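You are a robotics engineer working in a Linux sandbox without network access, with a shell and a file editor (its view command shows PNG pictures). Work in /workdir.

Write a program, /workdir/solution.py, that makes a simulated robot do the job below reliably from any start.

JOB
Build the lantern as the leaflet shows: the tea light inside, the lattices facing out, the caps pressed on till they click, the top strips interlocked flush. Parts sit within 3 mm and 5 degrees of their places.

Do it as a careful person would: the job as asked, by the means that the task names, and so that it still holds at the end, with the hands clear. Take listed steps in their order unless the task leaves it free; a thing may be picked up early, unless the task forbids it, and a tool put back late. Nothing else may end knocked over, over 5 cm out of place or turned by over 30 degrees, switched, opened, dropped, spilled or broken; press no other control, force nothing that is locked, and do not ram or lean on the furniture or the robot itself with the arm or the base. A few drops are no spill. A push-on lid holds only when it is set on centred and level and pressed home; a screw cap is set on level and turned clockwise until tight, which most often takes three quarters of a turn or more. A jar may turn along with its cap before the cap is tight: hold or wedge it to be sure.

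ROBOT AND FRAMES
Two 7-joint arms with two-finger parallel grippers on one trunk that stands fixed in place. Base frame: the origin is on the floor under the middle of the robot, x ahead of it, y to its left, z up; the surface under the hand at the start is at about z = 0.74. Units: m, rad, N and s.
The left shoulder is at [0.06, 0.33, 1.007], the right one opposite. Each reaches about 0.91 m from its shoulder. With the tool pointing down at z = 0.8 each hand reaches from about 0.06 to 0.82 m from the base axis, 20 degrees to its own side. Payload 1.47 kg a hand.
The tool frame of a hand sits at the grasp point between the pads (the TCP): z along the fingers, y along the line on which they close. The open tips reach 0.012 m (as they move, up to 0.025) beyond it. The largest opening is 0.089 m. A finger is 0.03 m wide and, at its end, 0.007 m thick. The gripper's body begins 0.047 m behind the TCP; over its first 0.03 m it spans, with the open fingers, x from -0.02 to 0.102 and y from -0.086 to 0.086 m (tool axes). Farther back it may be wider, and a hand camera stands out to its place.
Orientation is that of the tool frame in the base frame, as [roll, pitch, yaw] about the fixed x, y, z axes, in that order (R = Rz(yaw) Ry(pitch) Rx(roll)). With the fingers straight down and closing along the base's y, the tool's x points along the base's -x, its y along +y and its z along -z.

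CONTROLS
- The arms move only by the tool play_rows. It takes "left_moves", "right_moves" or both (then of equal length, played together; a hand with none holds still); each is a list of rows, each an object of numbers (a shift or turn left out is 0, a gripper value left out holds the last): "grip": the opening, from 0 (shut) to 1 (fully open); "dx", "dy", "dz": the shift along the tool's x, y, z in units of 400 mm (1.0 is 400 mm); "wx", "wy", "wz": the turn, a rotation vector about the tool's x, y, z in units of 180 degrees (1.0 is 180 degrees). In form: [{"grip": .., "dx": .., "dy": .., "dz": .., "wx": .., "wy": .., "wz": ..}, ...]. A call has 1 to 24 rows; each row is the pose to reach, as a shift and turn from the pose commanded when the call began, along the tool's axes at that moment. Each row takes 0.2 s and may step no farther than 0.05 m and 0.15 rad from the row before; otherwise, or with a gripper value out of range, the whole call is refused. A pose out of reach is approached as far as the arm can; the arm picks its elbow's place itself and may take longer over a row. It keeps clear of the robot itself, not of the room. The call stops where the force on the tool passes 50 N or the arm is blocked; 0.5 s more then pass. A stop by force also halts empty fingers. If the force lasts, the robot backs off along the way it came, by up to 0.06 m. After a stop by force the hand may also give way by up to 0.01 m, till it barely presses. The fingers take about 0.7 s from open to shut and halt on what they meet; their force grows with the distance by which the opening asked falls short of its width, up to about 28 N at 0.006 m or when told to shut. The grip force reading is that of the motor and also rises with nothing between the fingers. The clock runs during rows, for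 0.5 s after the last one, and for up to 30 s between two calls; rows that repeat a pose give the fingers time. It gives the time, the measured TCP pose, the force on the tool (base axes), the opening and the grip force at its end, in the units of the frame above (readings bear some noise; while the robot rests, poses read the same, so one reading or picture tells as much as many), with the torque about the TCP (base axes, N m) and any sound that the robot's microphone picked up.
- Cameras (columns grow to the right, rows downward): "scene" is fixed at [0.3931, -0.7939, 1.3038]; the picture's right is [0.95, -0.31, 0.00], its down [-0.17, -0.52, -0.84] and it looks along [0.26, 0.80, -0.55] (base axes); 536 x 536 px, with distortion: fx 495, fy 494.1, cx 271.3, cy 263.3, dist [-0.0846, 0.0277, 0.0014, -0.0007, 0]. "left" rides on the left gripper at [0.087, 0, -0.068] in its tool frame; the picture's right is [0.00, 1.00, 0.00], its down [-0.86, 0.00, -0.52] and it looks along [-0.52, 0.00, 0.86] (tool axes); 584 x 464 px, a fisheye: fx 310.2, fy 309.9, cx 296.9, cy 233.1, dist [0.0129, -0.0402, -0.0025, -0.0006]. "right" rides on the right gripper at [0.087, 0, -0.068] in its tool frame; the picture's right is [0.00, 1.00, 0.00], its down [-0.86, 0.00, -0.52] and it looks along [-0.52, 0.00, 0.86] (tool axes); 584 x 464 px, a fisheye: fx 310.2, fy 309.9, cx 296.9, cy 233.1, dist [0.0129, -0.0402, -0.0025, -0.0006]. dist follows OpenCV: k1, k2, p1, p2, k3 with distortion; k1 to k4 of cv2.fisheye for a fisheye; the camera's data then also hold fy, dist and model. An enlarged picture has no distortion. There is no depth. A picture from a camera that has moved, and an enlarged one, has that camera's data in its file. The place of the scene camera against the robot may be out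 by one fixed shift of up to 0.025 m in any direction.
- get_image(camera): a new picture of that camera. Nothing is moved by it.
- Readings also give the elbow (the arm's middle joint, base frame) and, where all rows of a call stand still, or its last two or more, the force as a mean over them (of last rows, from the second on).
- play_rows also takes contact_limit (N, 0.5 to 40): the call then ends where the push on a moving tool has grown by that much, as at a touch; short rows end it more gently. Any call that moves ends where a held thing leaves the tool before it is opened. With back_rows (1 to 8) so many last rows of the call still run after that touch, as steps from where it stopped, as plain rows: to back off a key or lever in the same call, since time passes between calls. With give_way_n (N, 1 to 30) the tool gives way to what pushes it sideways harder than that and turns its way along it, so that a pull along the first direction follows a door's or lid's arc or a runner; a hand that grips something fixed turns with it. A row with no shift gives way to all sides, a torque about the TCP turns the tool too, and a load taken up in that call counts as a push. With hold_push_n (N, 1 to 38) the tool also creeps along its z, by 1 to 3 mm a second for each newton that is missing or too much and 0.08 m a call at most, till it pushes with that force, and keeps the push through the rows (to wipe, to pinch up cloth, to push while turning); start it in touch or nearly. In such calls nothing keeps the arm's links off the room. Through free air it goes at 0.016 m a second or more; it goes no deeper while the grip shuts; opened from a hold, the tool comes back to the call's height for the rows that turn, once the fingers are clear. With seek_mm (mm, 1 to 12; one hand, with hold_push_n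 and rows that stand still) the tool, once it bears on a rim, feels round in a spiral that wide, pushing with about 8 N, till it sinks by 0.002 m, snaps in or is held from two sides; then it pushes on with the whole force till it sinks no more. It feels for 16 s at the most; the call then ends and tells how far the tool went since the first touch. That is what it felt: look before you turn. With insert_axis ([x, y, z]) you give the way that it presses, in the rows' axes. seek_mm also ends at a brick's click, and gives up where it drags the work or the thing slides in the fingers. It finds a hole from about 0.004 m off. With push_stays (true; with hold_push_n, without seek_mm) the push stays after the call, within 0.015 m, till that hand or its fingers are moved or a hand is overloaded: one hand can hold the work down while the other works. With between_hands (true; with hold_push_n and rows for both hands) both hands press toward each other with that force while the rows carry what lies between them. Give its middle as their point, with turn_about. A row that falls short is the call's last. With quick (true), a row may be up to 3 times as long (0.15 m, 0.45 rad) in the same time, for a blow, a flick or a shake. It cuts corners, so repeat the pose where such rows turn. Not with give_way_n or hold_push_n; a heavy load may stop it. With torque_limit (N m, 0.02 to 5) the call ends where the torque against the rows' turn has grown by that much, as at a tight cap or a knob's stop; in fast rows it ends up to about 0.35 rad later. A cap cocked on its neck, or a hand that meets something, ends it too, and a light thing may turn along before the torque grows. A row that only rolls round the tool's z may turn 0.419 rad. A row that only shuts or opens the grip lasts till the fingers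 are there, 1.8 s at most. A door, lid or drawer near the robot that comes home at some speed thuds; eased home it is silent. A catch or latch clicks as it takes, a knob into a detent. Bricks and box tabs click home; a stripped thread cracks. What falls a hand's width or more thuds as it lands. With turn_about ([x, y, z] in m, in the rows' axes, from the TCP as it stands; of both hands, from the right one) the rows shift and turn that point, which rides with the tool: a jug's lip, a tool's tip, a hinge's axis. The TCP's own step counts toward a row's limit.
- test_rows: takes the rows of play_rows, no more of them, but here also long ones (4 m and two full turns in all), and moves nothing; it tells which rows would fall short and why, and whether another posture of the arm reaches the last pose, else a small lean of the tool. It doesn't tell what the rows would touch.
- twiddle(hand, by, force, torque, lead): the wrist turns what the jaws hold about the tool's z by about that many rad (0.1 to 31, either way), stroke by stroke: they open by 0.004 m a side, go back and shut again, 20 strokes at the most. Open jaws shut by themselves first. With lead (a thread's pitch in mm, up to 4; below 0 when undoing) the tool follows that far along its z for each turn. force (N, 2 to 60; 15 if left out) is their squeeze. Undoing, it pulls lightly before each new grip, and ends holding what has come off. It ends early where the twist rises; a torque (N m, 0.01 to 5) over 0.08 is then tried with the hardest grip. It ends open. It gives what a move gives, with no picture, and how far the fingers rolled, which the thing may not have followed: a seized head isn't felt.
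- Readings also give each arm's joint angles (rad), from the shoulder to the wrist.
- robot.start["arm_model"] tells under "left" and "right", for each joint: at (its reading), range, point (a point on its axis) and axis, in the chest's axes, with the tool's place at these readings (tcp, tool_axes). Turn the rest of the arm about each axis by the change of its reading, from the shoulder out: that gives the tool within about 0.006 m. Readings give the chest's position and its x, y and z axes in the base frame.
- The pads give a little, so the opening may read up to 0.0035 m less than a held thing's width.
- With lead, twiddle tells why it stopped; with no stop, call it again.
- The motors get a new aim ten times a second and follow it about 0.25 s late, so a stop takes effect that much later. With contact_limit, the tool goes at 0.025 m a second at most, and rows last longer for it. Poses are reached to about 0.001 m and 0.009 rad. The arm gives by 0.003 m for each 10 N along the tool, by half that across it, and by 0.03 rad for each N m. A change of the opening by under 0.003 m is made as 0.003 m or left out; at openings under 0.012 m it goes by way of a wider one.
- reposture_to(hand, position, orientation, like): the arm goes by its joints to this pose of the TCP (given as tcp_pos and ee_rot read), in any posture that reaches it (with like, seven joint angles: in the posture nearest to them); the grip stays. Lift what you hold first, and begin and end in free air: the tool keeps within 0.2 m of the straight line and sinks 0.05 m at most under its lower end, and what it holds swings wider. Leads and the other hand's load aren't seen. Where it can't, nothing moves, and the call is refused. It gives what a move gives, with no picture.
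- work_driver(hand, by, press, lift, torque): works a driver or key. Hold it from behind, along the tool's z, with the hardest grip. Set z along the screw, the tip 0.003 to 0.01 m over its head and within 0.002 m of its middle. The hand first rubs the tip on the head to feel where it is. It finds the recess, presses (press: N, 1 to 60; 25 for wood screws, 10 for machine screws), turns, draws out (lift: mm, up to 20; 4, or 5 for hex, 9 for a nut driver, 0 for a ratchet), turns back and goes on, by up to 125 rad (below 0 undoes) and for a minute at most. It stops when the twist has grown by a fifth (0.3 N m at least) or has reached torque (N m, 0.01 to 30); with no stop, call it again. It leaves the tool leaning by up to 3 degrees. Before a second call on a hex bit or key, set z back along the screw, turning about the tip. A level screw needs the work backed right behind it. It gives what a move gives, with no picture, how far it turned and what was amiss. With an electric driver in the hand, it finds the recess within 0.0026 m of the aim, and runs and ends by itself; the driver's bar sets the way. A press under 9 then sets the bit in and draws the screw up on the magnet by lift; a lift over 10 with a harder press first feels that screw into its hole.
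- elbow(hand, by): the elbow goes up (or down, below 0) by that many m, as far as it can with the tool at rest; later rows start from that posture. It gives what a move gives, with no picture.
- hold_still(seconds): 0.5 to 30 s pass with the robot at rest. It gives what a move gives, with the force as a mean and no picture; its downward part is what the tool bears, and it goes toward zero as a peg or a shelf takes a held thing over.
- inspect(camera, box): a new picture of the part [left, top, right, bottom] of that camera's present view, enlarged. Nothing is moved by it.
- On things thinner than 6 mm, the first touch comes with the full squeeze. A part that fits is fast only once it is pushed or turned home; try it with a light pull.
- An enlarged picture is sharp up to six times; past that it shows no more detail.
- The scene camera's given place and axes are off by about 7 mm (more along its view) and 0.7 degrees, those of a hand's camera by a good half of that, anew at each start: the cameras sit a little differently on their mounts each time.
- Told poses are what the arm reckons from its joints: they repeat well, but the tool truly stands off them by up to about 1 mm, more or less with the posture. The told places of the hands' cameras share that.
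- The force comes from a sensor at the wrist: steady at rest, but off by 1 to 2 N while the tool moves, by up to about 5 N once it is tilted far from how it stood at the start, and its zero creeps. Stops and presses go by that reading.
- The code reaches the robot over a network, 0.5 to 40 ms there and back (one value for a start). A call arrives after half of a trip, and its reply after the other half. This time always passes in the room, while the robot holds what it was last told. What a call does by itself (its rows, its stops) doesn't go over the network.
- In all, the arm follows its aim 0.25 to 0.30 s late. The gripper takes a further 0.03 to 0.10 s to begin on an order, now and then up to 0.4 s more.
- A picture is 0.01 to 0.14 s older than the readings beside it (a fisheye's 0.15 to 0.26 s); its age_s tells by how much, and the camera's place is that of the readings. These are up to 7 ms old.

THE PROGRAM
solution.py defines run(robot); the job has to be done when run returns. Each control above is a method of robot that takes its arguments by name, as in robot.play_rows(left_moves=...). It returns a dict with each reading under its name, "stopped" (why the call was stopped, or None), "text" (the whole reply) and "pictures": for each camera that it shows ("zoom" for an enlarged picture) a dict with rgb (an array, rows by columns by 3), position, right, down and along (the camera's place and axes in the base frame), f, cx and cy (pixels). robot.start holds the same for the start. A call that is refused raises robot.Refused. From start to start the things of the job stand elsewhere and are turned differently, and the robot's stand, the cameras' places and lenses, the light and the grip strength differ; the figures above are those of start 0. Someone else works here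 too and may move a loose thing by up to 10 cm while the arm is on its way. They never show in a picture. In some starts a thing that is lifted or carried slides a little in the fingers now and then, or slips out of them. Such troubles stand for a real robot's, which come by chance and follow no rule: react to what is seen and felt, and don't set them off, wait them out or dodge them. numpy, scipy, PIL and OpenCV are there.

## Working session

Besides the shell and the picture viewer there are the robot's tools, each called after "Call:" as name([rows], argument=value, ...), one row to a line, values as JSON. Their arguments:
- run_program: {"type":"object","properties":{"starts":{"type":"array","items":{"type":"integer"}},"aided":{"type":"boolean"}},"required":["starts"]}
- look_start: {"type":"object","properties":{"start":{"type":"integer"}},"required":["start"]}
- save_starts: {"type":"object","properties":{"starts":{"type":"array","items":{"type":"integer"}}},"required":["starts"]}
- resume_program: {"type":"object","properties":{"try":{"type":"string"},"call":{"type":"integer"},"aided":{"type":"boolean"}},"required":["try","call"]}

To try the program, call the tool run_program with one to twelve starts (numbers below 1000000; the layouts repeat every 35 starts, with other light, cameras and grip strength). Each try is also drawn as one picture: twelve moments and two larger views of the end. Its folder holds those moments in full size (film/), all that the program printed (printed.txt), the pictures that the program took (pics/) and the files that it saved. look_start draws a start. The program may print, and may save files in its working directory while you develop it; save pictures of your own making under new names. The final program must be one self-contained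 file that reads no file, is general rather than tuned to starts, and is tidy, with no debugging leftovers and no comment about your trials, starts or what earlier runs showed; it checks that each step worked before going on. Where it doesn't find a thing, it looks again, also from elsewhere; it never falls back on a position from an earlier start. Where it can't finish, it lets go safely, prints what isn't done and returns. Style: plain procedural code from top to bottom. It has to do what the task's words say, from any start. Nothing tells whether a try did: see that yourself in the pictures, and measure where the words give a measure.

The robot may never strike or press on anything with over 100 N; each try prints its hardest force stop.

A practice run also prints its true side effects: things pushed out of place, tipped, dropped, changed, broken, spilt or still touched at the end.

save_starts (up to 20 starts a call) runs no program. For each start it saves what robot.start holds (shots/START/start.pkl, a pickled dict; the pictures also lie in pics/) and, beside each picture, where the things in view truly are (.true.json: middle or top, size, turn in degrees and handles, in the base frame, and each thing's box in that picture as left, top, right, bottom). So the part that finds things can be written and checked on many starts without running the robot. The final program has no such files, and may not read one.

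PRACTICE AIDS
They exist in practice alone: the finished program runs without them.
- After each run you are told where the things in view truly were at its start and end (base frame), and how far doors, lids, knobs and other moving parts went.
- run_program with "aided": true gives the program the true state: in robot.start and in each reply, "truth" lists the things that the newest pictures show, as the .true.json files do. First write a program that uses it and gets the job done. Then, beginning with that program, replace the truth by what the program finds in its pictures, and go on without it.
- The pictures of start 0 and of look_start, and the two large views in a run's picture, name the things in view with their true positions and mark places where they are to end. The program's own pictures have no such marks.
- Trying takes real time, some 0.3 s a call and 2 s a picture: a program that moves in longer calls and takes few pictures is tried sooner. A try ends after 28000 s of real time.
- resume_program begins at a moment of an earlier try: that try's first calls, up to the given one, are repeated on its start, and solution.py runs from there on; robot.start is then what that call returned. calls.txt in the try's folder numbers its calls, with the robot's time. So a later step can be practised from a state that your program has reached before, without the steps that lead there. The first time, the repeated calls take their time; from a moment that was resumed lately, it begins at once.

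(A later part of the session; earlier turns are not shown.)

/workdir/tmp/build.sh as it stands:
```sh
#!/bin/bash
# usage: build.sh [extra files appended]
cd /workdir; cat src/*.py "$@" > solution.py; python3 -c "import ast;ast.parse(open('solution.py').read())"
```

```bash
cd /workdir; cat src/g_move.py src/h_look.py
```

```text
# ---------------------------------------------------------------- moving without touching

def tip_reach(width):
    """How far the finger tips stand beyond the TCP at this opening."""
    return 0.0253 - 0.055 + np.sqrt(0.055 ** 2 - (width / 2 - 0.0095) ** 2)


def gripper_boxes(width):
    w, tip = width / 2 / MM, tip_reach(width) / MM
    boxes = [box(-22, 22, -52, 52, -80, -47), box(-38, 38, -52, 52, -150, -80), box(-58, -35, -20, 20, -120, -80),
             box(76, 106, -16, 16, -95, -58), box(35, 100, -15, 15, -125, -80), box(-50, 50, -50, 50, -300, -150)]
    for s in (1, -1):
        boxes += [box(-15, 15, s * w, s * (w + 7), tip - 38, tip), box(-11, 11, s * w, s * (w + 15), tip - 50, tip - 8),
                  box(-11, 11, s * w, s * (w + 30), tip - 60, tip - 33), box(-11, 11, s * w, s * (w + 48), -85, tip - 48)]
    return boxes


def solid(part):
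    return placed(part["pose"], SHAPES[part["kind"]]["boxes"])


def obstacles(*spared):
    """The boxes of all that stands on the table, and of the table itself."""
    boxes = [(level(0.8, 0, cell["table"] - 0.05), np.array([0.55, 1.5, 0.05]))] + cell["fixtures"]
    for part in cell["parts"]:
        if not part.get("lost") and not any(part is other for other in spared):
            boxes += solid(part)
    return boxes


def gaps(poses, boxes, others):
    """For each pose, how far the boxes that ride with it stay from the other boxes (0.03 m at most)."""
    A, a = np.asarray(poses)[:, None] @ np.array([T for T, _ in boxes]), np.array([half for _, half in boxes])
    B, b = np.array([T for T, _ in others]), np.array([half for _, half in others])
    middles = np.einsum("mji,nkmj->nkmi", B[:, :3, :3], A[:, :, None, :3, 3] - B[:, :3, 3])
    rough = np.linalg.norm(np.maximum(abs(middles) - b, 0), axis=-1) - np.linalg.norm(a, axis=1)[:, None]
    n, k, m = np.nonzero(rough < 0.03)
    own = A[n, k, :3, :3].transpose(0, 2, 1) @ B[m, :3, :3]
    crossed = unit(np.cross(np.eye(3)[:, None], own[:, None])).reshape(-1, 9, 3)
    axes = np.concatenate([np.broadcast_to(np.eye(3), own.shape), own, crossed], axis=1)
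    apart = abs(dot(axes, middles[n, k, m, None])) - dot(abs(axes), b[m, None]) - dot(abs(axes @ own.transpose(0, 2, 1)), a[k, None])
    result = np.full(len(A), 0.03)
    np.minimum.at(result, n, np.where(dot(axes, axes) > 0.5, apart, -1).max(axis=1, initial=-1))
    return result


def room(hand, poses, width, others, load=()):
    """The clearance of the hand, its load and its wrist at each pose."""
    poses = np.asarray(poses)
    wrists = shifted(np.broadcast_to(np.eye(4), poses.shape), wrist_places(hand, poses)[0])
    return np.minimum(gaps(poses, gripper_boxes(width) + list(load), others), gaps(wrists, [box(*[-55, 55] * 3)], others))


def find_way(hand, start, goal, width, others, load):
    """Poses to pass on the way to the goal (the last of them), or None."""
    ends = np.array([start, goal])
    end_room, end_ease = room(hand, ends, width, others, load), ease(hand, ends)

    def free(stops):
        poses = np.array([T for a, b in zip([start] + stops, stops) for T in between(hand, a, b, 0.012, 0.07)])
        if ease(hand, poses).min() < min(0.05, end_ease.min() - 0.02):
            return False
        from_ends = np.linalg.norm(poses[:, None, :3, 3] - ends[:, :3, 3], axis=-1)
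        needed = np.minimum(0.018, (end_room - 0.001 + 0.2 * np.maximum(from_ends - 0.035, 0)).min(axis=1))
        return all((room(hand, poses[k::4], width, others, load) > needed[k::4]).all() for k in range(min(4, len(poses))))

    def raised(T, height, spread):
        yaw, lean = yaw_and_lean(hand, T)
        inward = unit((cell["shoulder"][hand] - T[:3, 3]) * (1, 1, 0))
        place = np.r_[T[:2, 3], max(height, T[2, 3])] + spread * (0.1 * random.random() * inward + random.normal(0, 0.03, 3))
        return aim(place, yaw, lean * (1 - spread * random.random()) - spread * 0.4 * random.random() * inward[:2])

    random = np.random.default_rng(0)
    lowest = min(start[2, 3], goal[2, 3])
    ways = [[goal]] + [[raised(start, z, 0), raised(goal, z, 0), goal] for z in np.arange(lowest + 0.03, 1.15, 0.03)]
    ways += ([raised(start, z, spread), raised(goal, z, spread), goal]
             for spread in np.linspace(0.1, 1.5, 250) for z in [random.uniform(lowest, 1.17)])
    return next(filter(free, ways), None)


def load_of(hand):
    held = cell["held"].get(hand)
    return placed(held["grip"], SHAPES[held["kind"]]["boxes"]) if held else []


def travel(hand, goal, width=None):
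    """Take the hand to the goal through free air; the other hand goes out of the way first."""
    other = HANDS[hand == "left"]
    if goal is not PARKED[hand] and np.linalg.norm(tool(other) - PARKED[other]) > 0.1:
        travel(other, PARKED[other])
    start, held = cell["command"][hand], cell["held"].get(hand)
    stops = find_way(hand, start, goal, max(opening(hand), width or 0), obstacles(held), load_of(hand))
    if stops is None:
        raise Trouble("no free way for the %s hand" % hand)
    stopped = play(hand, [T for a, b in zip([start] + stops, stops) for T in between(hand, a, b) + [b]], width)
    miss = to_vector(inverse(cell["command"][hand]) @ tool(hand))
    astray = np.linalg.norm(miss[:3]) > 0.008 or np.linalg.norm(miss[3:]) > 0.04
    cell["command"][hand] = cell["command"][hand] @ from_vector(miss * (1 if astray else 0.4))
    check_hold(hand)
    if stopped or astray:
        raise Trouble("the %s hand did not get there (%s)" % (hand, stopped))


def nudge(hand, change):
    """Move the hand a little, by a shift and turn in the base frame."""
    goal = change @ cell["command"][hand]
    play(hand, between(hand, cell["command"][hand], goal, 0.012, 0.05) + [goal])
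    check_hold(hand)


def feel(hand, shift, force):
    """Go straight on by the shift, slowly, and stop at a touch of that force. Returns whether there was one."""
    count = int(np.linalg.norm(shift) / 0.005) + 1
    stopped = play(hand, [shifted(cell["command"][hand], shift * (k + 1) / count) for k in range(count)], contact_limit=force)
    check_hold(hand)
    return bool(stopped)


def set_opening(hand, width):
    play(hand, [cell["command"][hand]], width)


def check_hold(hand):
    """Keep track of the held part, and notice if it has left the fingers."""
    part = cell["held"].get(hand)
    if part:
        part["pose"] = tool(hand) @ part["grip"]
        if opening(hand) < part["thickness"] - 4 * MM or "held" in (cell["reading"]["stopped"] or ""):
            del cell["held"][hand]
            part["lost"] = True
            raise Trouble("the %s is not in the fingers" % part["kind"])


PARKED = {"left": aim((0.33, 0.6, 1.12), np.pi + 0.7), "right": aim((0.33, -0.6, 1.12), np.pi - 0.7)}


# ---------------------------------------------------------------- looking

# Where the left hand surveys the table from: x, y, z, yaw in degrees, lean along x and y. The right hand mirrors them.
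SURVEY = [(0.38, 0.54, 1.10, 0, 0.55, 0), (0.58, 0.56, 1.06, 100, 0.1, 0), (0.68, 0.46, 1.10, 0, 0.55, 0),
          (0.60, 0.30, 1.08, 80, 0.3, 0.35), (0.66, 0.18, 1.10, 0, 0.55, 0), (0.52, 0.14, 1.06, -100, 0, 0),
          (0.42, 0.16, 1.10, -100, 0, -0.5), (0.45, 0.33, 1.06, 0, -0.1, 0)]


def begin(robot):
    start = robot.start
    cell.update(robot=robot, reading=start, table=0.74, parts=[], fixtures=[], held={},
                shoulder={}, mount={}, camera_fix={}, command={}, lens=start["pictures"])
    for hand in HANDS:
        cell["shoulder"][hand] = np.array(start["chest position"]) + start["arm_model"][hand]["point"][0]
        cell["command"][hand] = tool(hand)
    for hand in HANDS:
        centre_wrist(hand)
        play(hand, between(hand, cell["command"][hand], PARKED[hand]), FULL_OPENING)


def centre_wrist(hand):
    """Rise clear of the table and roll the tool to the middle of the last joint's range."""
    model = cell["robot"].start["arm_model"][hand]
    roll = -cell["reading"][hand + "_joint angles"][6] * np.sign(np.dot(model["axis"][6], model["tool_axes"][2]))
    start = cell["command"][hand]
    rise = max(0.0, 1.09 - start[2, 3])
    play(hand, [shifted(start, UP * rise * f) for f in np.linspace(0.2, 1, 5)]
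         + [shifted(start, UP * rise) @ level(0, 0, 0, roll * f) for f in np.linspace(0, 1, 16)[1:]])


def survey():
    """Picture the whole table with both hands, set their cameras right and list what stands there."""
    pictures, tables = [], []
    for hand, side in (("right", -1), ("left", 1)):
        own, mounts = [], []
        for x, y, z, yaw, lean_x, lean_y in SURVEY:
            travel(hand, aim((x, 0.065 + side * (y - 0.065), z), np.pi + side * yaw * DEG, (lean_x, side * lean_y)))
            own.append(call("get_image", camera=hand)["pictures"][hand])
            mounts.append(to_vector(inverse(tool(hand)) @ told_camera(own[-1])))
        cell["mount"][hand] = from_vector(np.mean(mounts, axis=0))
        cell["camera_fix"][hand], table = calibrate(own, cell["table"])
        pictures += own
        tables.append(table)
    cell["table"] = np.mean(tables)
    cell["parts"], cell["fixtures"] = find_things(pictures)
    for part in of_kind("post") + of_kind("lower strip"):
        tell_side(part, pictures)
    tell_lattices(of_kind("panel"), pictures)


def corners(boxes):
    signs = np.array(list(itertools.product((-1, 1), repeat=3)))
    return np.concatenate([apply(T, signs * half) for T, half in boxes])


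def look(hand, points):
    """A picture from the hand's camera as it stands, enlarged as far as these points allow."""
    lens = cell["lens"][hand]
    told, fix = tool(hand) @ cell["mount"][hand], cell["camera_fix"][hand]
    local = apply(inverse(told @ fix), points)
    uv, size = pixels(lens, local), np.array(lens["rgb"].shape[1::-1])
    spare = np.minimum(lens["f"] * 0.01 / np.linalg.norm(local, axis=1)[:, None], 30)
    low, high = np.maximum((uv - spare).min(axis=0), 0), np.minimum((uv + spare).max(axis=0), size)
    half = max((high - low).max() / 2, 70)
    if half > 200:
        picture = call("get_image", camera=hand)["pictures"][hand]
    else:
        middle = np.clip((low + high) / 2, half, size - half)
        picture = call("inspect", camera=hand, box=np.r_[middle - half, middle + half].astype(int).tolist())["pictures"]["zoom"]
    told[:3, 3] = picture["position"]
    picture["camera"] = told @ fix @ inverse(told) @ told_camera(picture)
    picture["tool"] = told @ inverse(cell["mount"][hand])
    hand_boxes = gripper_boxes(opening(hand))
    picture["screens"] = placed(picture["tool"], hand_boxes[:1] + hand_boxes[6:], 0.8 * MM)
    return picture


def screens_for(picture, *parts):
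    """All that may hide some of these parts."""
    near = [other for other in cell["parts"] if not other.get("lost") and not any(other is part for part in parts)
            and np.linalg.norm(other["pose"][:2, 3] - parts[0]["pose"][:2, 3]) < 0.25]
    return picture.get("screens", []) + [B for other in near for B in solid(other)] + cell["fixtures"]


def best_fit(picture, form, guess, spread, screens, pivot=None):
    """Fit a shape near the guess, and search ever more widely as long as it matches badly. Returns its pose and match."""
    T, match = fit_shape(picture, form, guess, spread, screens, pivot, search=False)
    for scale, good in ((1, 0.97), (2.5, 0.8)):
        if match < good:
            other, other_match = fit_shape(picture, form, guess, scale * np.array(spread), screens, pivot)
            if other_match > match + 0.02 * scale:
                T, match = other, other_match
    trace(picture, form, screens, guess, T, match, pivot)
    return T, match


def trace(*a):
    pass


def tell_side(part, pictures):
    """Weigh up which way a post's grooves or a strip's notches face. Returns whether that changed the belief."""
    if part["kind"] == "post":
        choices = [("post", level(0, 0, 0, k * np.pi / 2)) for k in range(4)]
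    elif part["kind"].endswith("strip"):
        choices = [(kind, np.eye(4)) for kind in sorted(("lower strip", "upper strip"), key=lambda kind: kind != part["kind"])]
    else:
        return False
    middle = corners(solid(part)).mean(0)
    showing = [picture for picture in pictures if inside(picture, project(picture, middle), 60)]
    votes = part.get("votes", np.zeros(len(choices)))
    for picture in sorted(showing, key=lambda picture: np.linalg.norm(picture["camera"][:3, 3] - middle))[:6]:
        screens = screens_for(picture, part)
        T, _ = fit_shape(picture, SHAPES[part["kind"]], part["pose"], (1.5, 1.5, 0.5, 0.2, 0.2, 1), screens, search=False)
        for k, (kind, spin) in enumerate(choices):
            tried, _ = fit_shape(picture, SHAPES[kind], T @ spin, (0.7, 0.7, 0.3, 0.1, 0.1, 0.3), screens, search=False)
            points, normals, weights = visible_edges(picture, SHAPES[kind], tried, screens)
            if len(points):
                votes[k] += (edges_found(picture, apply(tried, points), normals) - 0.6) @ weights
    best = int(np.argmax(votes))
    part.update(kind=choices[best][0], pose=part["pose"] @ choices[best][1], votes=np.roll(votes, -best))
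    print("  side", part["kind"], best, part["votes"])
    return best > 0


def tell_lattices(panels, pictures):
    """Find which side of each panel has the lattice: it is full of edges, and the paper side is smooth."""
    def roughness(picture, panel, side):
        points = apply(panel["pose"], np.array([(x, 3.2 * side, z) for x in range(-36, 37, 6) for z in range(24, 112, 6)]) * MM)
        eye, uv = picture["camera"][:3, 3], project(picture, points)
        shown = inside(picture, uv) & (unit(eye - points) @ panel["pose"][:3, 1] * side > 0.3)
        column, row = uv[shown & ~hidden(eye, points, screens_for(picture, panel))].astype(int).T
        return edge_maps(picture)[1][:, row, column].sum(0)

    fronts, backs = ([np.concatenate([roughness(picture, panel, side) for picture in pictures]) for panel in panels] for side in (-1, 1))
    middling = np.mean([np.concatenate(faces).mean() for faces in (fronts, backs) if sum(map(len, faces))] or [0])
    for panel, front, back in zip(panels, fronts, backs):
        print("  lattice", round((front - middling).sum() - (back - middling).sum()))
        if (front - middling).sum() < (back - middling).sum():
            panel["pose"] = panel["pose"] @ level(0, 0, 0, np.pi)


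def view_from(point, distance, wanted, hands=HANDS):
    """Bring a camera to look at the point, as nearly along the wanted direction as the arms allow. Returns the hand."""
    options = []
    for hand in hands:
        mount = cell["mount"][hand]
        poses = np.array([aim((0, 0, 0), yaw, lean * np.array([np.cos(way), np.sin(way)]))
                          for yaw in np.arange(24) * np.pi / 12 for lean in (0.0, 0.2, 0.4, 0.6) for way in np.arange(8) * np.pi / 4])
        cameras = poses @ mount
        poses = shifted(poses, point - distance * cameras[:, :3, 2] - cameras[:, :3, 3])
        moves = np.linalg.norm(poses[:, :3] - cell["command"][hand][:3], axis=(1, 2))
        eases = ease(hand, poses)
        scores = 0.1 * np.minimum(eases, 1) - np.linalg.norm(cameras[:, :3, 2] - unit(np.array(wanted)), axis=1) - 0.05 * moves
        options += [(score, hand, T) for score, T, e in zip(scores, poses, eases) if e > 0.1]
    others = obstacles()
    for _, hand, T in sorted(options, key=lambda option: -option[0]):
        if room(hand, [T], FULL_OPENING, others)[0] > 0.02:
            travel(hand, T, FULL_OPENING)
            return hand
    raise Trouble("no place to look from")
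```

```bash
cd /workdir; cat src/i_plan.py; cat tmp/x_main.py tmp/x_trace.py tmp/x_log.py
```

```text
# ---------------------------------------------------------------- choosing a grasp

def places(kind):
    """Where a part of this kind belongs, in the base's axes: (name of the place, pose), with every turn that is as good."""
    quarter = [level(0, 0, 0, k * np.pi / 2) for k in range(4)]
    any_turn = np.arange(12) * np.pi / 6
    if kind == "light":
        return [(0, level(0, 0, 16 * MM, yaw)) for yaw in any_turn]
    if kind == "post":
        return [(k, quarter[k] @ level(-55 * MM, -55 * MM, 22 * MM)) for k in range(4)]
    if kind == "panel":
        return [(k, quarter[k] @ level(0, -55 * MM, 22 * MM)) for k in range(4)]
    if kind == "frame":
        return [(0, quarter[k] @ level(0, 0, 147 * MM)) for k in range(4)]
    if kind == "cap":
        return [(k, quarter[k] @ level(-55 * MM, -55 * MM, 161 * MM, yaw)) for k in range(4) for yaw in any_turn]
    return [(k, quarter[k] @ level(0, -21 * MM, 153 * MM, yaw)) for k in range(4) for yaw in (0, np.pi)]


def free_places(kind):
    taken = [part["place"] for part in seated() if part["kind"] == kind]
    if kind.endswith("strip"):
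        lower = [part["place"] for part in seated() if part["kind"] == "lower strip"]
        if lower:
            taken += [k for k in range(4) if (k % 2 == lower[0] % 2) == (kind == "upper strip")]
    return [(name, seat) for name, seat in places(kind) if name not in taken]


def seated():
    return [part for part in cell["parts"] if "seat" in part]


def of_kind(kind):
    return [part for part in cell["parts"] if part["kind"] == kind]


def pinch(point, yaw, tilt, thickness, across=0.0, depth=0.0):
    """A grasp in the part's axes, with the pads' spot (across, depth behind their tips) at the point. Lengths in mm."""
    T = aim((0, 0, 0), yaw, -tilt * np.array([np.cos(yaw), np.sin(yaw)]))
    spot = np.array([across * MM, 0, tip_reach(thickness * MM) - depth * MM])
    T = shifted(T, np.array(point) * MM - T[:3, :3] @ spot)
    return dict(pose=T, closing=T, thickness=thickness * MM, cost=tilt if tilt > 0 else -1.5 * tilt)


def askew(grasp, height, angle):
    """The grasp begun with the hand rolled about the part's x axis, for more reach; the part tips to match as the fingers shut."""
    closing = pose(UP * height * MM, turn((angle, 0, 0))) @ pose(-UP * height * MM) @ grasp["pose"]
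    return dict(grasp, closing=closing, cost=grasp["cost"] + 0.4 + abs(angle))


def low_pinch(x, y, lowest, yaw, tilt, thickness, aside=0.0):
    """A grasp whose lowest finger corner is at that height; when tilted, the pads take the part nearer to that corner."""
    across = -aside * np.clip(tilt / (25 * DEG), -1, 1)
    return pinch((x, y, lowest + 15 * abs(np.sin(tilt)) + across * np.sin(tilt)), yaw, tilt, thickness, across)


def grasps(kind):
    tilts = np.array([0, 10, 20, 30, 40, -10, -20, -30]) * DEG
    half_turns, quarter_turns, any_turn = (np.arange(n) * 2 * np.pi / n for n in (2, 4, 12))
    if kind == "light":
        return [low_pinch(0, 0, 9, yaw, tilt, 38, 8) for yaw in any_turn for tilt in tilts]
    if kind == "cap":
        return [low_pinch(0, 0, 3, yaw, tilt, 20, 9) for yaw in any_turn for tilt in tilts]
    if kind == "post":
        return [pinch((0, 0, 110), yaw, tilt, 22, depth=14) for yaw in quarter_turns for tilt in tilts]
    if kind == "panel":
        square = [pinch((0, 0, 112), yaw, tilt, 6, depth=13) for yaw in half_turns for tilt in tilts]
        return square + [askew(grasp, 112, angle * DEG) for grasp in square for angle in (-3, 3)]
    if kind == "frame":
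        return [low_pinch(56 * np.cos(side), 56 * np.sin(side), 2.5, side + np.pi / 2 + yaw, tilt, 28)
                for side in quarter_turns for yaw in half_turns for tilt in tilts[abs(tilts) < 25 * DEG]]
    return ([low_pinch(0, 0, 3, yaw, tilt, 8, 3) for yaw in half_turns for tilt in tilts]
            + [askew(low_pinch(0, 0, 3 + abs(angle) / 4, yaw, tilt, 8, 3), 9, angle * DEG)
               for yaw in half_turns for tilt in tilts for angle in (-25, -12, 12, 25)])


# For each kind, in m: how far it rises to come free where it stood, and how far it sinks into its place.
LIFT = {"post": 0.022, "panel": 0.022}
SINK = {"light": 0.006, "post": 0.013, "panel": 0.125, "frame": 0.025, "cap": 0.011, "lower strip": 0.008, "upper strip": 0.016}
HOVER, BACK_OFF, SPARE = 0.012, 0.04, 0.007


def approach_height(kind):
    """How high over its place a part arrives; a panel has to clear the posts' pins as well."""
    return SINK[kind] + HOVER + (0.023 if kind == "panel" else 0)


def backed_off(T, by=BACK_OFF):
    return shifted(T, -by * T[..., :3, 2])


def clear_to_grip(hand, T, grasp, others, rise):
    """Whether the open fingers get to the pose and away, and the shut ones get that far up from it."""
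    width = grasp["thickness"] + 2 * SPARE
    return (room(hand, [backed_off(T, BACK_OFF * f) for f in (0, 0.25, 0.5, 0.75, 1)], width, others).min() > 1.5 * MM
            and room(hand, [shifted(T, UP * rise * f) for f in (0.3, 0.6, 1)], grasp["thickness"], others).min() > 1.5 * MM)


def plan(part, targets, rise, others=None):
    """The best hand, grasp and target (its number) for taking the part to one of the target poses, or None."""
    choices, lift = grasps(part["kind"]), LIFT.get(part["kind"], 0.01)
    picks = part["pose"] @ np.array([grasp["closing"] for grasp in choices])
    puts = np.array(targets)[:, None] @ np.array([grasp["pose"] for grasp in choices])
    costs = np.array([grasp["cost"] for grasp in choices])
    options = []
    for hand in HANDS:
        at_pick = np.min([ease(hand, T) for T in (picks, backed_off(picks), shifted(picks, UP * lift))], axis=0)
        at_put = np.min([ease(hand, T) for T in (puts, backed_off(puts), shifted(puts, UP * rise))], axis=0)
        scores = 0.6 * np.minimum(at_pick, 0.4) + 0.6 * np.minimum(at_put, 0.6) + 0.02 * np.minimum(at_put + at_pick, 3) - costs
        options += [(scores[t, g], hand, g, t) for t, g in zip(*np.nonzero(np.minimum(at_pick, at_put) > 0))]
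    others, can_pick = others or obstacles(part), {}
    for score, hand, g, t in sorted(options, reverse=True):
        if (hand, g) not in can_pick:
            can_pick[hand, g] = clear_to_grip(hand, picks[g], choices[g], others, lift)
        if can_pick[hand, g] and clear_to_grip(hand, puts[t, g], choices[g], others, rise):
            return dict(hand=hand, grasp=choices[g], target=t, score=score)
    return None

import pickle, time as _t
def snap(name):
    pickle.dump({k: v for k, v in cell.items() if k not in ("robot", "reading")}, open("snap_%04d.pkl" % len(LOG), "wb"))
    print("== call", len(LOG), name, "t=%.0f" % cell["reading"]["time_s"], "wall=%.0f" % (_t.time() - _T0))
_T0 = _t.time()
def run(robot):
    begin(robot)
    survey()
    try:
        snap("base"); set_base()
        for kind in SINK:
            while free_places(kind):
                snap(kind); fit_next(kind)
            if kind == "cap":
                for cap in of_kind("cap"): snap("press"); press_cap(cap)
        _b.print("DONE")
    except Trouble as t:
        print("TROUBLE", t, cell["reading"]["text"][-300:]); _b.print("TROUBLE", t)
        snap("trouble")
        for h in HANDS: call("get_image", camera=h)
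        return
    for h in HANDS: travel(h, PARKED[h])

from PIL import Image as _Image
_N = [0]
def trace(picture, form, screens, guess, T, match, pivot):
    kind = next((k for k, v in SHAPES.items() if v is form), "lantern")
    pv = guess if pivot is None else pivot
    d = to_vector(inverse(pv) @ T @ inverse(guess) @ pv) / ([MM] * 3 + [DEG] * 3)
    if "n" not in picture:
        _N[0] += 1; picture["n"] = _N[0]; picture["k"] = 0
        picture["im"] = np.clip(picture["rgb"] * 1.3, 0, 255).astype(np.uint8)
    print("    #%d %s m=%.2f" % (picture["n"], kind.replace(" ", "_"), match), d)
    p, n, w = visible_edges(picture, form, T, screens)
    col = [(255, 0, 0), (0, 255, 255), (255, 255, 0), (255, 0, 255), (0, 255, 0)][picture["k"] % 5]; picture["k"] += 1
    for u in (project(picture, apply(T, p)) if len(p) else []):
        cv2.circle(picture["im"], (int(u[0] * 16), int(u[1] * 16)), 12, col, -1, cv2.LINE_AA, 4)
    _Image.fromarray(picture["im"]).save("ov_%03d.jpg" % picture["n"], quality=88)
    FITS.append(dict(n=picture["n"], kind=kind, guess=guess, T=T, match=match, pivot=pivot, screens=screens))
    if picture["n"] not in PICS:
        PICS[picture["n"]] = {k: v for k, v in picture.items() if k not in ("im", "edge_maps", "tints", "rgb")}
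        PICS[picture["n"]]["png"] = cv2.imencode(".jpg", picture["rgb"], [cv2.IMWRITE_JPEG_QUALITY, 96])[1]
FITS, PICS = [], {}
import builtins as _b
_LOGF = open("trace.txt", "w")
def print(*a):
    _b.print(*a, file=_LOGF, flush=True)
_run0 = run
def run(robot):
    import pickle
    try: _run0(robot)
    finally:
        pickle.dump((FITS, PICS), open("fits.pkl", "wb"))
        print("WALL", {k: round(v) for k, v in WALL.items()})

import pickle, time as _time
LOG, WALL = [], {}
class Spy:
    def __init__(self, robot): self._r = robot; self.start = robot.start; self.Refused = robot.Refused
    def __getattr__(self, name):
        def f(**a):
            t = _time.time(); r = getattr(self._r, name)(**a); WALL[name] = WALL.get(name, 0) + _time.time() - t
            q = {k: v for k, v in r.items() if k != 'pictures'}
            LOG.append((name, a, q)); return r
        return f
_run = run
def run(robot):
    np.set_printoptions(precision=2, suppress=True, linewidth=170)
    try: _run(Spy(robot))
    finally: pickle.dump(LOG, open('log.pkl', 'wb'))
```

```bash
cd /workdir; cat src/j_work.py
```

```text
# ---------------------------------------------------------------- picking and placing

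ROUND = ("light", "cap")
SMALL = ("light", "cap", "lower strip", "upper strip")


def the_base():
    return of_kind("base")[0]


def levelled(T, like):
    """T with the height and slope of the pose like: only its shift and turn on the table are kept."""
    return pose(np.r_[T[:2, 3], like[2, 3]], turn(UP * yaw_of(T @ inverse(like))) @ like[:3, :3])


def lantern_shape(members):
    """The parts as one shape, in the base's axes."""
    forms, seats = [SHAPES[part["kind"]] for part in members], [part.get("seat", np.eye(4)) for part in members]
    whole = {"boxes": [B for form, seat in zip(forms, seats) for B in placed(seat, form["boxes"])],
             "points": np.concatenate([apply(seat, form["points"]) for form, seat in zip(forms, seats)])}
    for name in ("tangents", "normals_a", "normals_b"):
        whole[name] = np.concatenate([form[name] @ seat[:3, :3].T for form, seat in zip(forms, seats)])
    for name in ("rounding", "weights"):
        whole[name] = np.concatenate([form[name] for form in forms])
    return whole


def move_lantern(T):
    the_base()["pose"] = T
    for part in seated():
        part["pose"] = T @ part["seat"]


def locate_lantern(picture):
    """Fit the base with all that is seated on it. Returns its pose as this picture shows it."""
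    members = [the_base()] + seated()
    T, match = best_fit(picture, lantern_shape(members), the_base()["pose"], (2.5, 2.5, 1.2, 0.15, 0.15, 1),
                        screens_for(picture, *members))
    if match < 0.6:
        the_base()["lost"] = True
        raise Trouble("the lantern is not where it was")
    move_lantern(levelled(T, pose(UP * cell["table"])))
    return T


def locate_place(picture, kind, seat):
    """Where a place in the lantern is in this picture: by the whole lantern first, then by the parts that form it."""
    T = locate_lantern(picture)
    if kind == "panel":
        members = [post for post in of_kind("post") if np.linalg.norm(post["seat"][:2, 3] - seat[:2, 3]) < 0.06]
    elif kind == "cap" or kind.endswith("strip"):
        members = [part for part in seated() if part["kind"] in ("frame", "lower strip")]
    else:
        return T @ seat
    mouth = T @ shifted(seat, UP * SINK[kind])
    finer, match = fit_shape(picture, lantern_shape(members), T, (0.8, 0.8, 0.6, 0.15, 0.15, 0.4),
                             screens_for(picture, *members), mouth, search=False)
    trace(picture, lantern_shape(members), screens_for(picture, *members), T, finer, match, mouth)
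    return (finer if match > 0.6 else T) @ seat


def locate_held(picture, hand):
    """Find how the part really sits between the fingers."""
    part = cell["held"][hand]
    pads = picture["tool"] @ pose((0, 0, tip_reach(part["thickness"]) - 0.008))
    T, match = best_fit(picture, SHAPES[part["kind"]], picture["tool"] @ part["grip"], (1.8, 0.8, 1.8, 0.4, 1.0, 0.4),
                        screens_for(picture, part), pads)
    if match > 0.5:
        part["grip"] = inverse(picture["tool"]) @ T
    part["pose"] = picture["tool"] @ part["grip"]


def pick(hand, part, grasp):
    """Look at the part from just above it, grip it and lift it free. Returns False if it has to be planned anew."""
    travel(hand, backed_off(part["pose"] @ grasp["closing"]), grasp["thickness"] + 2 * SPARE)
    picture = look(hand, corners(solid(part)))
    T, match = best_fit(picture, SHAPES[part["kind"]], part["pose"], (2.5, 2.5, 0.7, 0.2, 0.2, 0.01 if part["kind"] in ROUND else 1.5),
                        screens_for(picture, part))
    if match < 0.6:
        part["lost"] = True
        raise Trouble("the %s is not where it was" % part["kind"])
    part["pose"] = levelled(T, part["pose"])
    if tell_side(part, [picture]):
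        return False
    goal = pose(T[:3, 3], part["pose"][:3, :3]) @ grasp["closing"]
    nudge(hand, backed_off(goal, 0.03) @ inverse(picture["tool"]))
    if feel(hand, 0.03 * goal[:3, 2], 5):
        short = dot(goal[:3, 3] - tool(hand)[:3, 3], goal[:3, 2])
        print("  touched", short * 1000)
        nudge(hand, pose(-goal[:3, 2] * (0.002 if short < 0.004 else BACK_OFF)))
        if short >= 0.004:
            raise Trouble("the fingers met something over the %s" % part["kind"])
    set_opening(hand, 0)
    print("  width", opening(hand), cell["reading"][hand + "_contact_force"], cell["reading"][hand + "_finger_force"],
          to_vector(inverse(goal) @ tool(hand)) * 1000)
    part.update(grip=inverse(grasp["pose"]), thickness=grasp["thickness"], origin=part["pose"])
    cell["held"][hand] = part
    check_hold(hand)
    if opening(hand) > grasp["thickness"] + 3 * MM or feel(hand, UP * LIFT.get(part["kind"], 0.01), 10):
        let_go(hand)
        part["lost"] = True
        raise Trouble("the %s did not come up as it should" % part["kind"])
    return True


def let_go(hand):
    """Open the fingers and draw them back."""
    cell["held"].pop(hand, None)
    set_opening(hand, opening(hand) + 2 * SPARE)
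    nudge(hand, pose(-BACK_OFF * tool(hand)[:3, 2]))


# What has to be in the picture round a place, beside the part that is held over it.
VIEW = {"light": box(-60, 60, -60, 60, 0, 6), "post": box(-35, 35, -35, 35, -10, 0), "panel": box(-68, 68, -30, 30, 100, 150),
        "frame": box(-70, 70, -70, 70, 0, 25), "cap": box(-30, 30, -30, 30, 0, 11),
        "lower strip": box(-72, 72, -30, 30, 0, 8), "upper strip": box(-72, 72, -30, 30, 0, 8)}


def align(hand, seat, rise, tolerance):
    """Bring the held part over its place by pictures that show both. Returns the height at which the tool seats it."""
    part = cell["held"][hand]
    for _ in range(4):
        picture = look(hand, corners(solid(part) + placed(the_base()["pose"] @ seat, [VIEW[part["kind"]]])))
        target = shifted(locate_place(picture, part["kind"], seat), UP * rise)
        locate_held(picture, hand)
        if part["kind"] in ROUND:
            target = target @ level(0, 0, 0, yaw_of(inverse(target) @ part["pose"]))
        shift = target[:3, 3] - part["pose"][:3, 3]
        crooked = np.linalg.norm(to_vector(inverse(part["pose"]) @ target)[3:]) > (1.5 if part["kind"] in ROUND else 0.6) * DEG
        print("  align", to_vector(inverse(part["pose"]) @ target) * 1000)
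        floor = tool(hand)[2, 3] + shift[2] - rise
        if np.linalg.norm(shift[:2]) < tolerance and not crooked:
            nudge(hand, pose(shift * (0.7, 0.7, 1)))
            break
        nudge(hand, target @ inverse(part["pose"]) if crooked else pose(shift))
    return floor


def insert(hand, seat):
    """Lower the held part into its place; where it lands on a rim, lift it, look again and try once more."""
    part = cell["held"][hand]
    kind = part["kind"]
    travel(hand, shifted(the_base()["pose"] @ seat, UP * approach_height(kind)) @ inverse(part["grip"]))
    if kind == "panel":
        align(hand, seat, approach_height(kind), 0.003)
        feel(hand, UP * (SINK[kind] + HOVER / 2 - approach_height(kind)), 3)
    for attempt in range(5):
        floor = align(hand, seat, SINK[kind] + HOVER * (0.5 if kind == "panel" else 0.8), 0.001)
        top = tool(hand)[2, 3]
        for force in (3.5, 7):
            feel(hand, UP * (floor - 0.004 - tool(hand)[2, 3]), force)
            print("  down", force, round((tool(hand)[2, 3] - floor) * 1000, 1), cell["reading"][hand + "_contact_force"])
            if tool(hand)[2, 3] - floor < (0.0045 if kind == "cap" else 0.0025):
                return
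        feel(hand, UP * (top - tool(hand)[2, 3]), 12)
    raise Trouble("the %s does not go into its place" % kind)


def check_seat(hand, part, seat):
    """See, with the hand drawn back, whether the part that was let go sits in its place."""
    part["pose"] = the_base()["pose"] @ seat
    picture = look(hand, corners(solid(part) + placed(part["pose"], [VIEW[part["kind"]]])))
    target = locate_place(picture, part["kind"], seat)
    T, match = best_fit(picture, SHAPES[part["kind"]], target, (0.8, 0.8, 2, 0.6, 0.6, 0.01 if part["kind"] in ROUND else 0.6),
                        screens_for(picture, part))
    error = to_vector(inverse(target) @ T)
    print("  seat", round(match, 2), error / ([MM] * 3 + [DEG] * 3))
    part["pose"] = T
    if match < 0.55:
        part["lost"] = True
    if match < 0.55 or np.linalg.norm(error[:3]) > (0.006 if part["kind"] == "cap" else 0.0035) or np.linalg.norm(error[3:]) > 4 * DEG:
        raise Trouble("the %s does not sit in its place" % part["kind"])


def on_table(points, margin):
    """Which points lie over the table top, at least that far from its edge."""
    depth = ndimage.distance_transform_edt(np.pad(cell["area"], 1))[1:-1, 1:-1] * MAP_STEP
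    cells = np.clip(np.round((points[..., :2] - MAP_CORNER) / MAP_STEP).astype(int), 0, np.array(MAP_SIZE) - 1)
    return depth[cells[..., 0], cells[..., 1]] > margin


def lantern_room(T):
    """The room that the finished lantern takes up."""
    return placed(T, [box(-74, 74, -74, 74, 0, 182)])


def free_spots(part, keep_clear):
    """Poses on the open table for a small part, the ones that suit both hands first."""
    yaws = [0.0] if part["kind"] in ROUND else np.arange(4) * np.pi / 4
    spots = np.array([level(x, y, cell["table"], yaw) for x in np.arange(0.3, 0.72, 0.02) for y in np.arange(-0.35, 0.5, 0.02) for yaw in yaws])
    reach = np.max([np.linalg.norm(spots[:, :2, 3] - cell["shoulder"][hand][:2], axis=1) for hand in HANDS], axis=0)
    outline_points = corners(SHAPES[part["kind"]]["boxes"])
    fine = on_table(outline_points @ spots[:, :3, :3].transpose(0, 2, 1) + spots[:, None, :3, 3], 0.012).all(axis=1)
    fine &= gaps(spots, placed(np.eye(4), SHAPES[part["kind"]]["boxes"]), obstacles(part)[1:]) > 0.026
    fine &= gaps(spots, placed(np.eye(4), SHAPES[part["kind"]]["boxes"], 0.025), keep_clear) > 0.025
    return spots[fine][np.argsort(reach[fine])]


def set_down(hand, spot):
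    part = cell["held"][hand]
    travel(hand, shifted(spot, UP * HOVER) @ inverse(part["grip"]))
    feel(hand, -UP * (HOVER + 0.006), 3)
    landed = levelled(part["pose"], spot)
    let_go(hand)
    part["pose"] = landed


def set_aside(part, keep_clear=(), onward=None):
    """Put a small part down in the open: out of the way, or where onward(part) says that it can be taken on from."""
    turns = np.arange(12) * np.pi / 6 if part["kind"] in ROUND else (0, np.pi)
    options = []
    for spot in free_spots(part, list(keep_clear) + lantern_room(the_base()["pose"]))[:150]:
        targets = [spot @ level(0, 0, 0, yaw) for yaw in turns]
        first = plan(part, targets, HOVER)
        then = first and (onward(dict(part, pose=spot), obstacles(part)) if onward else dict(score=0))
        if then:
            options.append((first["score"] + then["score"], len(options), first, targets[first["target"]]))
        if len(options) == 8:
            break
    if not options:
        raise Trouble("no way to move the %s" % part["kind"])
    _, _, chosen, spot = max(options)
    print("aside", part["kind"], chosen["hand"], round(chosen["grasp"]["cost"], 2), part["pose"][:2, 3], spot[:2, 3])
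    if pick(chosen["hand"], part, chosen["grasp"]):
        set_down(chosen["hand"], spot)


def fit_next(kind):
    """Take one part of this kind, the farthest first, and put it into a free place."""
    part = max((part for part in of_kind(kind) if "seat" not in part), key=lambda part: part["pose"][0, 3], default=None)
    if part is None:
        raise Trouble("no %s was found" % kind)
    free = free_places(kind)

    def onward(part, others=None):
        return plan(part, [the_base()["pose"] @ seat for _, seat in free], approach_height(kind), others)

    chosen = onward(part)
    if chosen is None:
        if kind not in SMALL:
            raise Trouble("the %s is out of reach" % kind)
        return set_aside(part, onward=onward)
    hand, (name, seat) = chosen["hand"], free[chosen["target"]]
    print(kind, hand, round(chosen["grasp"]["cost"], 2), name)
    if pick(hand, part, chosen["grasp"]):
        insert(hand, seat)
        let_go(hand)
        check_seat(hand, part, seat)
        part.update(place=name, seat=seat, pose=the_base()["pose"] @ seat)


# ---------------------------------------------------------------- work with the shut fingers

def poke_pose(points, leans, spared=()):
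    """A hand and its pose for bringing the shut finger tips down to the first point and along the others; least lean first."""
    options = []
    for hand, lean, yaw in itertools.product(HANDS, leans, np.arange(24) * np.pi / 12):
        T = pinch((0, 0, 15 * np.sin(lean)), yaw, lean, 0)["pose"]
        poses = np.array([shifted(T, point + UP * up) for point in points for up in (0, BACK_OFF)])
        comfort = ease(hand, poses).min()
        if comfort > 0.05:
            options.append((lean - 0.3 * min(comfort, 0.5) + 0.03 * np.linalg.norm(poses[0] - tool(hand)), hand, poses))
    for _, hand, poses in sorted(options, key=lambda option: option[0]):
        if room(hand, poses, 0.01, obstacles(*spared)).min() > 0.004:
            return hand, poses[0]
    raise Trouble("no hand gets there")


def press_cap(cap):
    """Press a cap down on its pin with the finger tips until it clicks."""
    crown = cap["seat"] @ pose(UP * 0.019)
    hand, T = poke_pose([(the_base()["pose"] @ crown)[:3, 3]], [0.0, 0.1, 0.2], [cap])
    travel(hand, shifted(T, UP * 0.025), 0)
    expected = the_base()["pose"] @ crown
    picture = look(hand, corners(placed(cap["pose"], [box(-40, 40, -40, 40, 0, 20)])))
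    seen = locate_place(picture, "cap", crown)
    nudge(hand, pose(T[:3, 3] + seen[:3, 3] - expected[:3, 3] + UP * 0.012 - picture["tool"][:3, 3]))
    floor = tool(hand)[2, 3] - 0.012
    for force in (15, 28, 40):
        feel(hand, UP * (floor - 0.003 - force * 0.0004 - tool(hand)[2, 3]), force)
        print("  press", force, round((tool(hand)[2, 3] - floor) * 1000, 1), cell["reading"][hand + "_contact_force"],
              [line[:60] for line in cell["reading"]["text"].split("\n") if not line.startswith(("left", "right", "chest", "time"))])
        cap["clicked"] = "click" in cell["reading"]["text"]
        if cap["clicked"]:
            break
    nudge(hand, pose(UP * 0.03))


def in_the_way(start, site):
    """The small parts that lie in the base's path or too near its new site."""
    path = [shifted(start, f * (site - start)[:3, 3]) for f in np.linspace(0, 1, 9)]
    return [part for part in cell["parts"] if part["kind"] in SMALL and "seat" not in part and (
        gaps(path, SHAPES["base"]["boxes"], solid(part)).min() < (0.012 if np.any(site != start) else 0)
        or part["kind"] != "light" and gaps([site], placed(np.eye(4), SHAPES["base"]["boxes"], 0.02), solid(part))[0] < 0.02)]


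def choose_site():
    """Where the base is best put so that the hands reach all round it; it stays if that is good enough."""
    start = the_base()["pose"]
    firm = cell["fixtures"] + [B for part in cell["parts"] if part["kind"] not in SMALL + ("base",) for B in solid(part)]
    needed = min(0.012, gaps([start], SHAPES["base"]["boxes"], firm)[0] - 0.001)
    shifts = np.array([(x, y, 0) for x in range(-32, 11) for y in range(-10, 11)]) * 0.01
    sites = shifted(np.broadcast_to(start, (len(shifts), 4, 4)), shifts)
    left, right = (np.linalg.norm(sites[:, :2, 3] - cell["shoulder"][hand][:2], axis=1) for hand in HANDS)
    length = np.linalg.norm(shifts, axis=1)
    costs = 40 * np.maximum(left - 0.565, 0) + np.clip((right - 0.64) / 0.08, 0, 1) + length + 0.25 * (length > 0)
    costs += 10 * ~on_table(corners(solid(the_base())) + shifts[:, None], 0.015).all(axis=1) * (length > 0)
    best, best_cost = start, np.inf
    for k in np.argsort(costs):
        if costs[k] >= best_cost:
            break
        clear = gaps([shifted(start, f * shifts[k]) for f in np.linspace(0, 1, 9)], SHAPES["base"]["boxes"], firm)
        if clear.min() > needed and (clear[-1] > 0.018 or length[k] == 0):
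            cost = costs[k] + 0.25 * len(in_the_way(start, sites[k]))
            if cost < best_cost:
                best, best_cost = sites[k], cost
    return best


def set_base():
    """Clear the ground round the base and slide it within easy reach, by the finger tips in its recess."""
    base, site = the_base(), choose_site()
    shift = (site - base["pose"])[:3, 3]
    print("site", base["pose"][:2, 3], site[:2, 3])
    for part in in_the_way(base["pose"], site):
        set_aside(part, [B for f in np.linspace(0, 1, 5) for B in lantern_room(shifted(base["pose"], f * shift))])
    if not shift.any():
        return
    recess = base["pose"][:3, 3] + UP * 0.016
    hand, T = poke_pose([recess + f * shift for f in np.linspace(0, 1, 5)], [0.0, 0.15, 0.3, 0.45], [base])
    travel(hand, shifted(T, UP * BACK_OFF), 0)
    picture = look(hand, corners(solid(base)))
    seen = locate_lantern(picture)[:3, 3] + UP * 0.016
    nudge(hand, pose(T[:3, 3] + seen - recess + UP * 0.015 - picture["tool"][:3, 3]))
    floor = tool(hand)[2, 3] - 0.015
    feel(hand, -UP * 0.02, 3)
    print("  recess", hand, round((tool(hand)[2, 3] - floor) * 1000, 1), T[:3, 2])
    if tool(hand)[2, 3] - floor < 0.0035:
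        nudge(hand, pose(UP * 0.001))
        start = tool(hand)[:3, 3]
        shift = (site - base["pose"])[:3, 3]
        blocked = feel(hand, shift + 0.004 * unit(shift), 12)
        print("  dragged", blocked, cell["reading"][hand + "_contact_force"])
        feel(hand, -0.003 * unit(shift), 5)
        move_lantern(shifted(base["pose"], (tool(hand)[:3, 3] - start) * (1, 1, 0)))
    nudge(hand, pose(UP * BACK_OFF))
    locate_lantern(look(hand, corners(solid(base))))
    if np.linalg.norm(base["pose"][:2, 3] - site[:2, 3]) > 0.02:
        raise Trouble("the base did not come along")
```

```bash
cd /workdir; tmp/build.sh tmp/x_main.py tmp/x_trace.py tmp/x_log.py; wc -l solution.py; cat tmp/t9.py | head -60
```

```text
1483 solution.py
exec(open('tmp/dev.py').read())
import copy
W=pickle.load(open('tmp/worlds.pkl','rb'))
cell['shoulder']={'left':np.array([.06,.33,1.007]),'right':np.array([.06,-.33,1.007])}
cell['held']={}
def tool(h): return PARKED[h]
def pick(hand,part,grasp):
    part['grip']=inverse(grasp['pose']); cell['held'][hand]=part; part['at']=shifted(part['pose']@grasp['closing'],UP*LIFT.get(part['kind'],.01))
    way(hand,PARKED[hand],backed_off(part['pose']@grasp['closing']),grasp['thickness']+.014,None); out.append(f"{part['kind'][:2]}{hand[0].upper()}{grasp['cost']/DEG:.0f}"); part['thickness']=grasp['thickness']; return True
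def way(hand,a,b,w,held):
    if find_way(hand,a,b,w,obstacles(held),load_of(hand) if held else []) is None: out.append('NOWAY')
def set_down(hand,spot):
    p=cell['held'][hand]; way(hand,p['at'],shifted(spot,UP*HOVER)@inverse(p['grip']),p['thickness'],p); cell['held'].pop(hand); p['pose']=spot; out[-1]+='>'
def insert(hand,seat):
    p=cell['held'][hand]; way(hand,p['at'],shifted(the_base()['pose']@seat,UP*approach_height(p['kind']))@inverse(p['grip']),p['thickness'],p)
def let_go(hand): cell['held'].pop(hand)
def check_seat(*a): pass
_p=print
def print(*a): pass
for s in W:
    cell['parts'],cell['fixtures'],cell['table'],cell['area']=copy.deepcopy(W[s])
    for k,p in enumerate(of_kind('strip')+of_kind('lower strip')): p['kind']=('lower strip','upper strip')[k%2]
    for p,y in zip(of_kind('post'),(180,90,90,180)): p['pose']=p['pose']@level(0,0,0,y*DEG)
    base=the_base(); out=[]; t0=time.time(); site=choose_site(); sh=(site-base['pose'])[:3,3]; out.append(f"{base['pose'][:2,3]}{sh[:2]}")
    try:
        for part in in_the_way(base["pose"], site): set_aside(part, [B for f in np.linspace(0, 1, 5) for B in lantern_room(shifted(base["pose"], f * sh))])
        if sh.any():
            h,T=poke_pose([base['pose'][:3,3]+UP*.016 + f * sh for f in np.linspace(0, 1, 5)], [0.0, 0.15, 0.3, 0.45], [base]); out.append(f"drag{h[0]}{np.arccos(-T[2,2])/DEG:.0f}")
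        base['pose']=site
        for kind in SINK:
            while free_places(kind): fit_next(kind)
    except Trouble as e: out.append(str(e))
    _p(s,' '.join(out),round(time.time()-t0,1))
```

Call:
run_program(starts=[4,3])

```text
start 4: the program ran to its end; ended at 558 s after 325 calls; force stops 2, the hardest at 59 N; side effects: none; picture: runs/013_start4/film.png
truly, at the start (base frame, m): 
truly, at the end (base frame, m): 
TROUBLE the left hand did not get there (None)

start 3: the program ran to its end; ended at 496 s after 299 calls; force stops 1, the hardest at 55 N; side effects: none; picture: runs/013_start3/film.png
truly, at the start (base frame, m): 
truly, at the end (base frame, m): 
TROUBLE the left hand did not get there (None)
```

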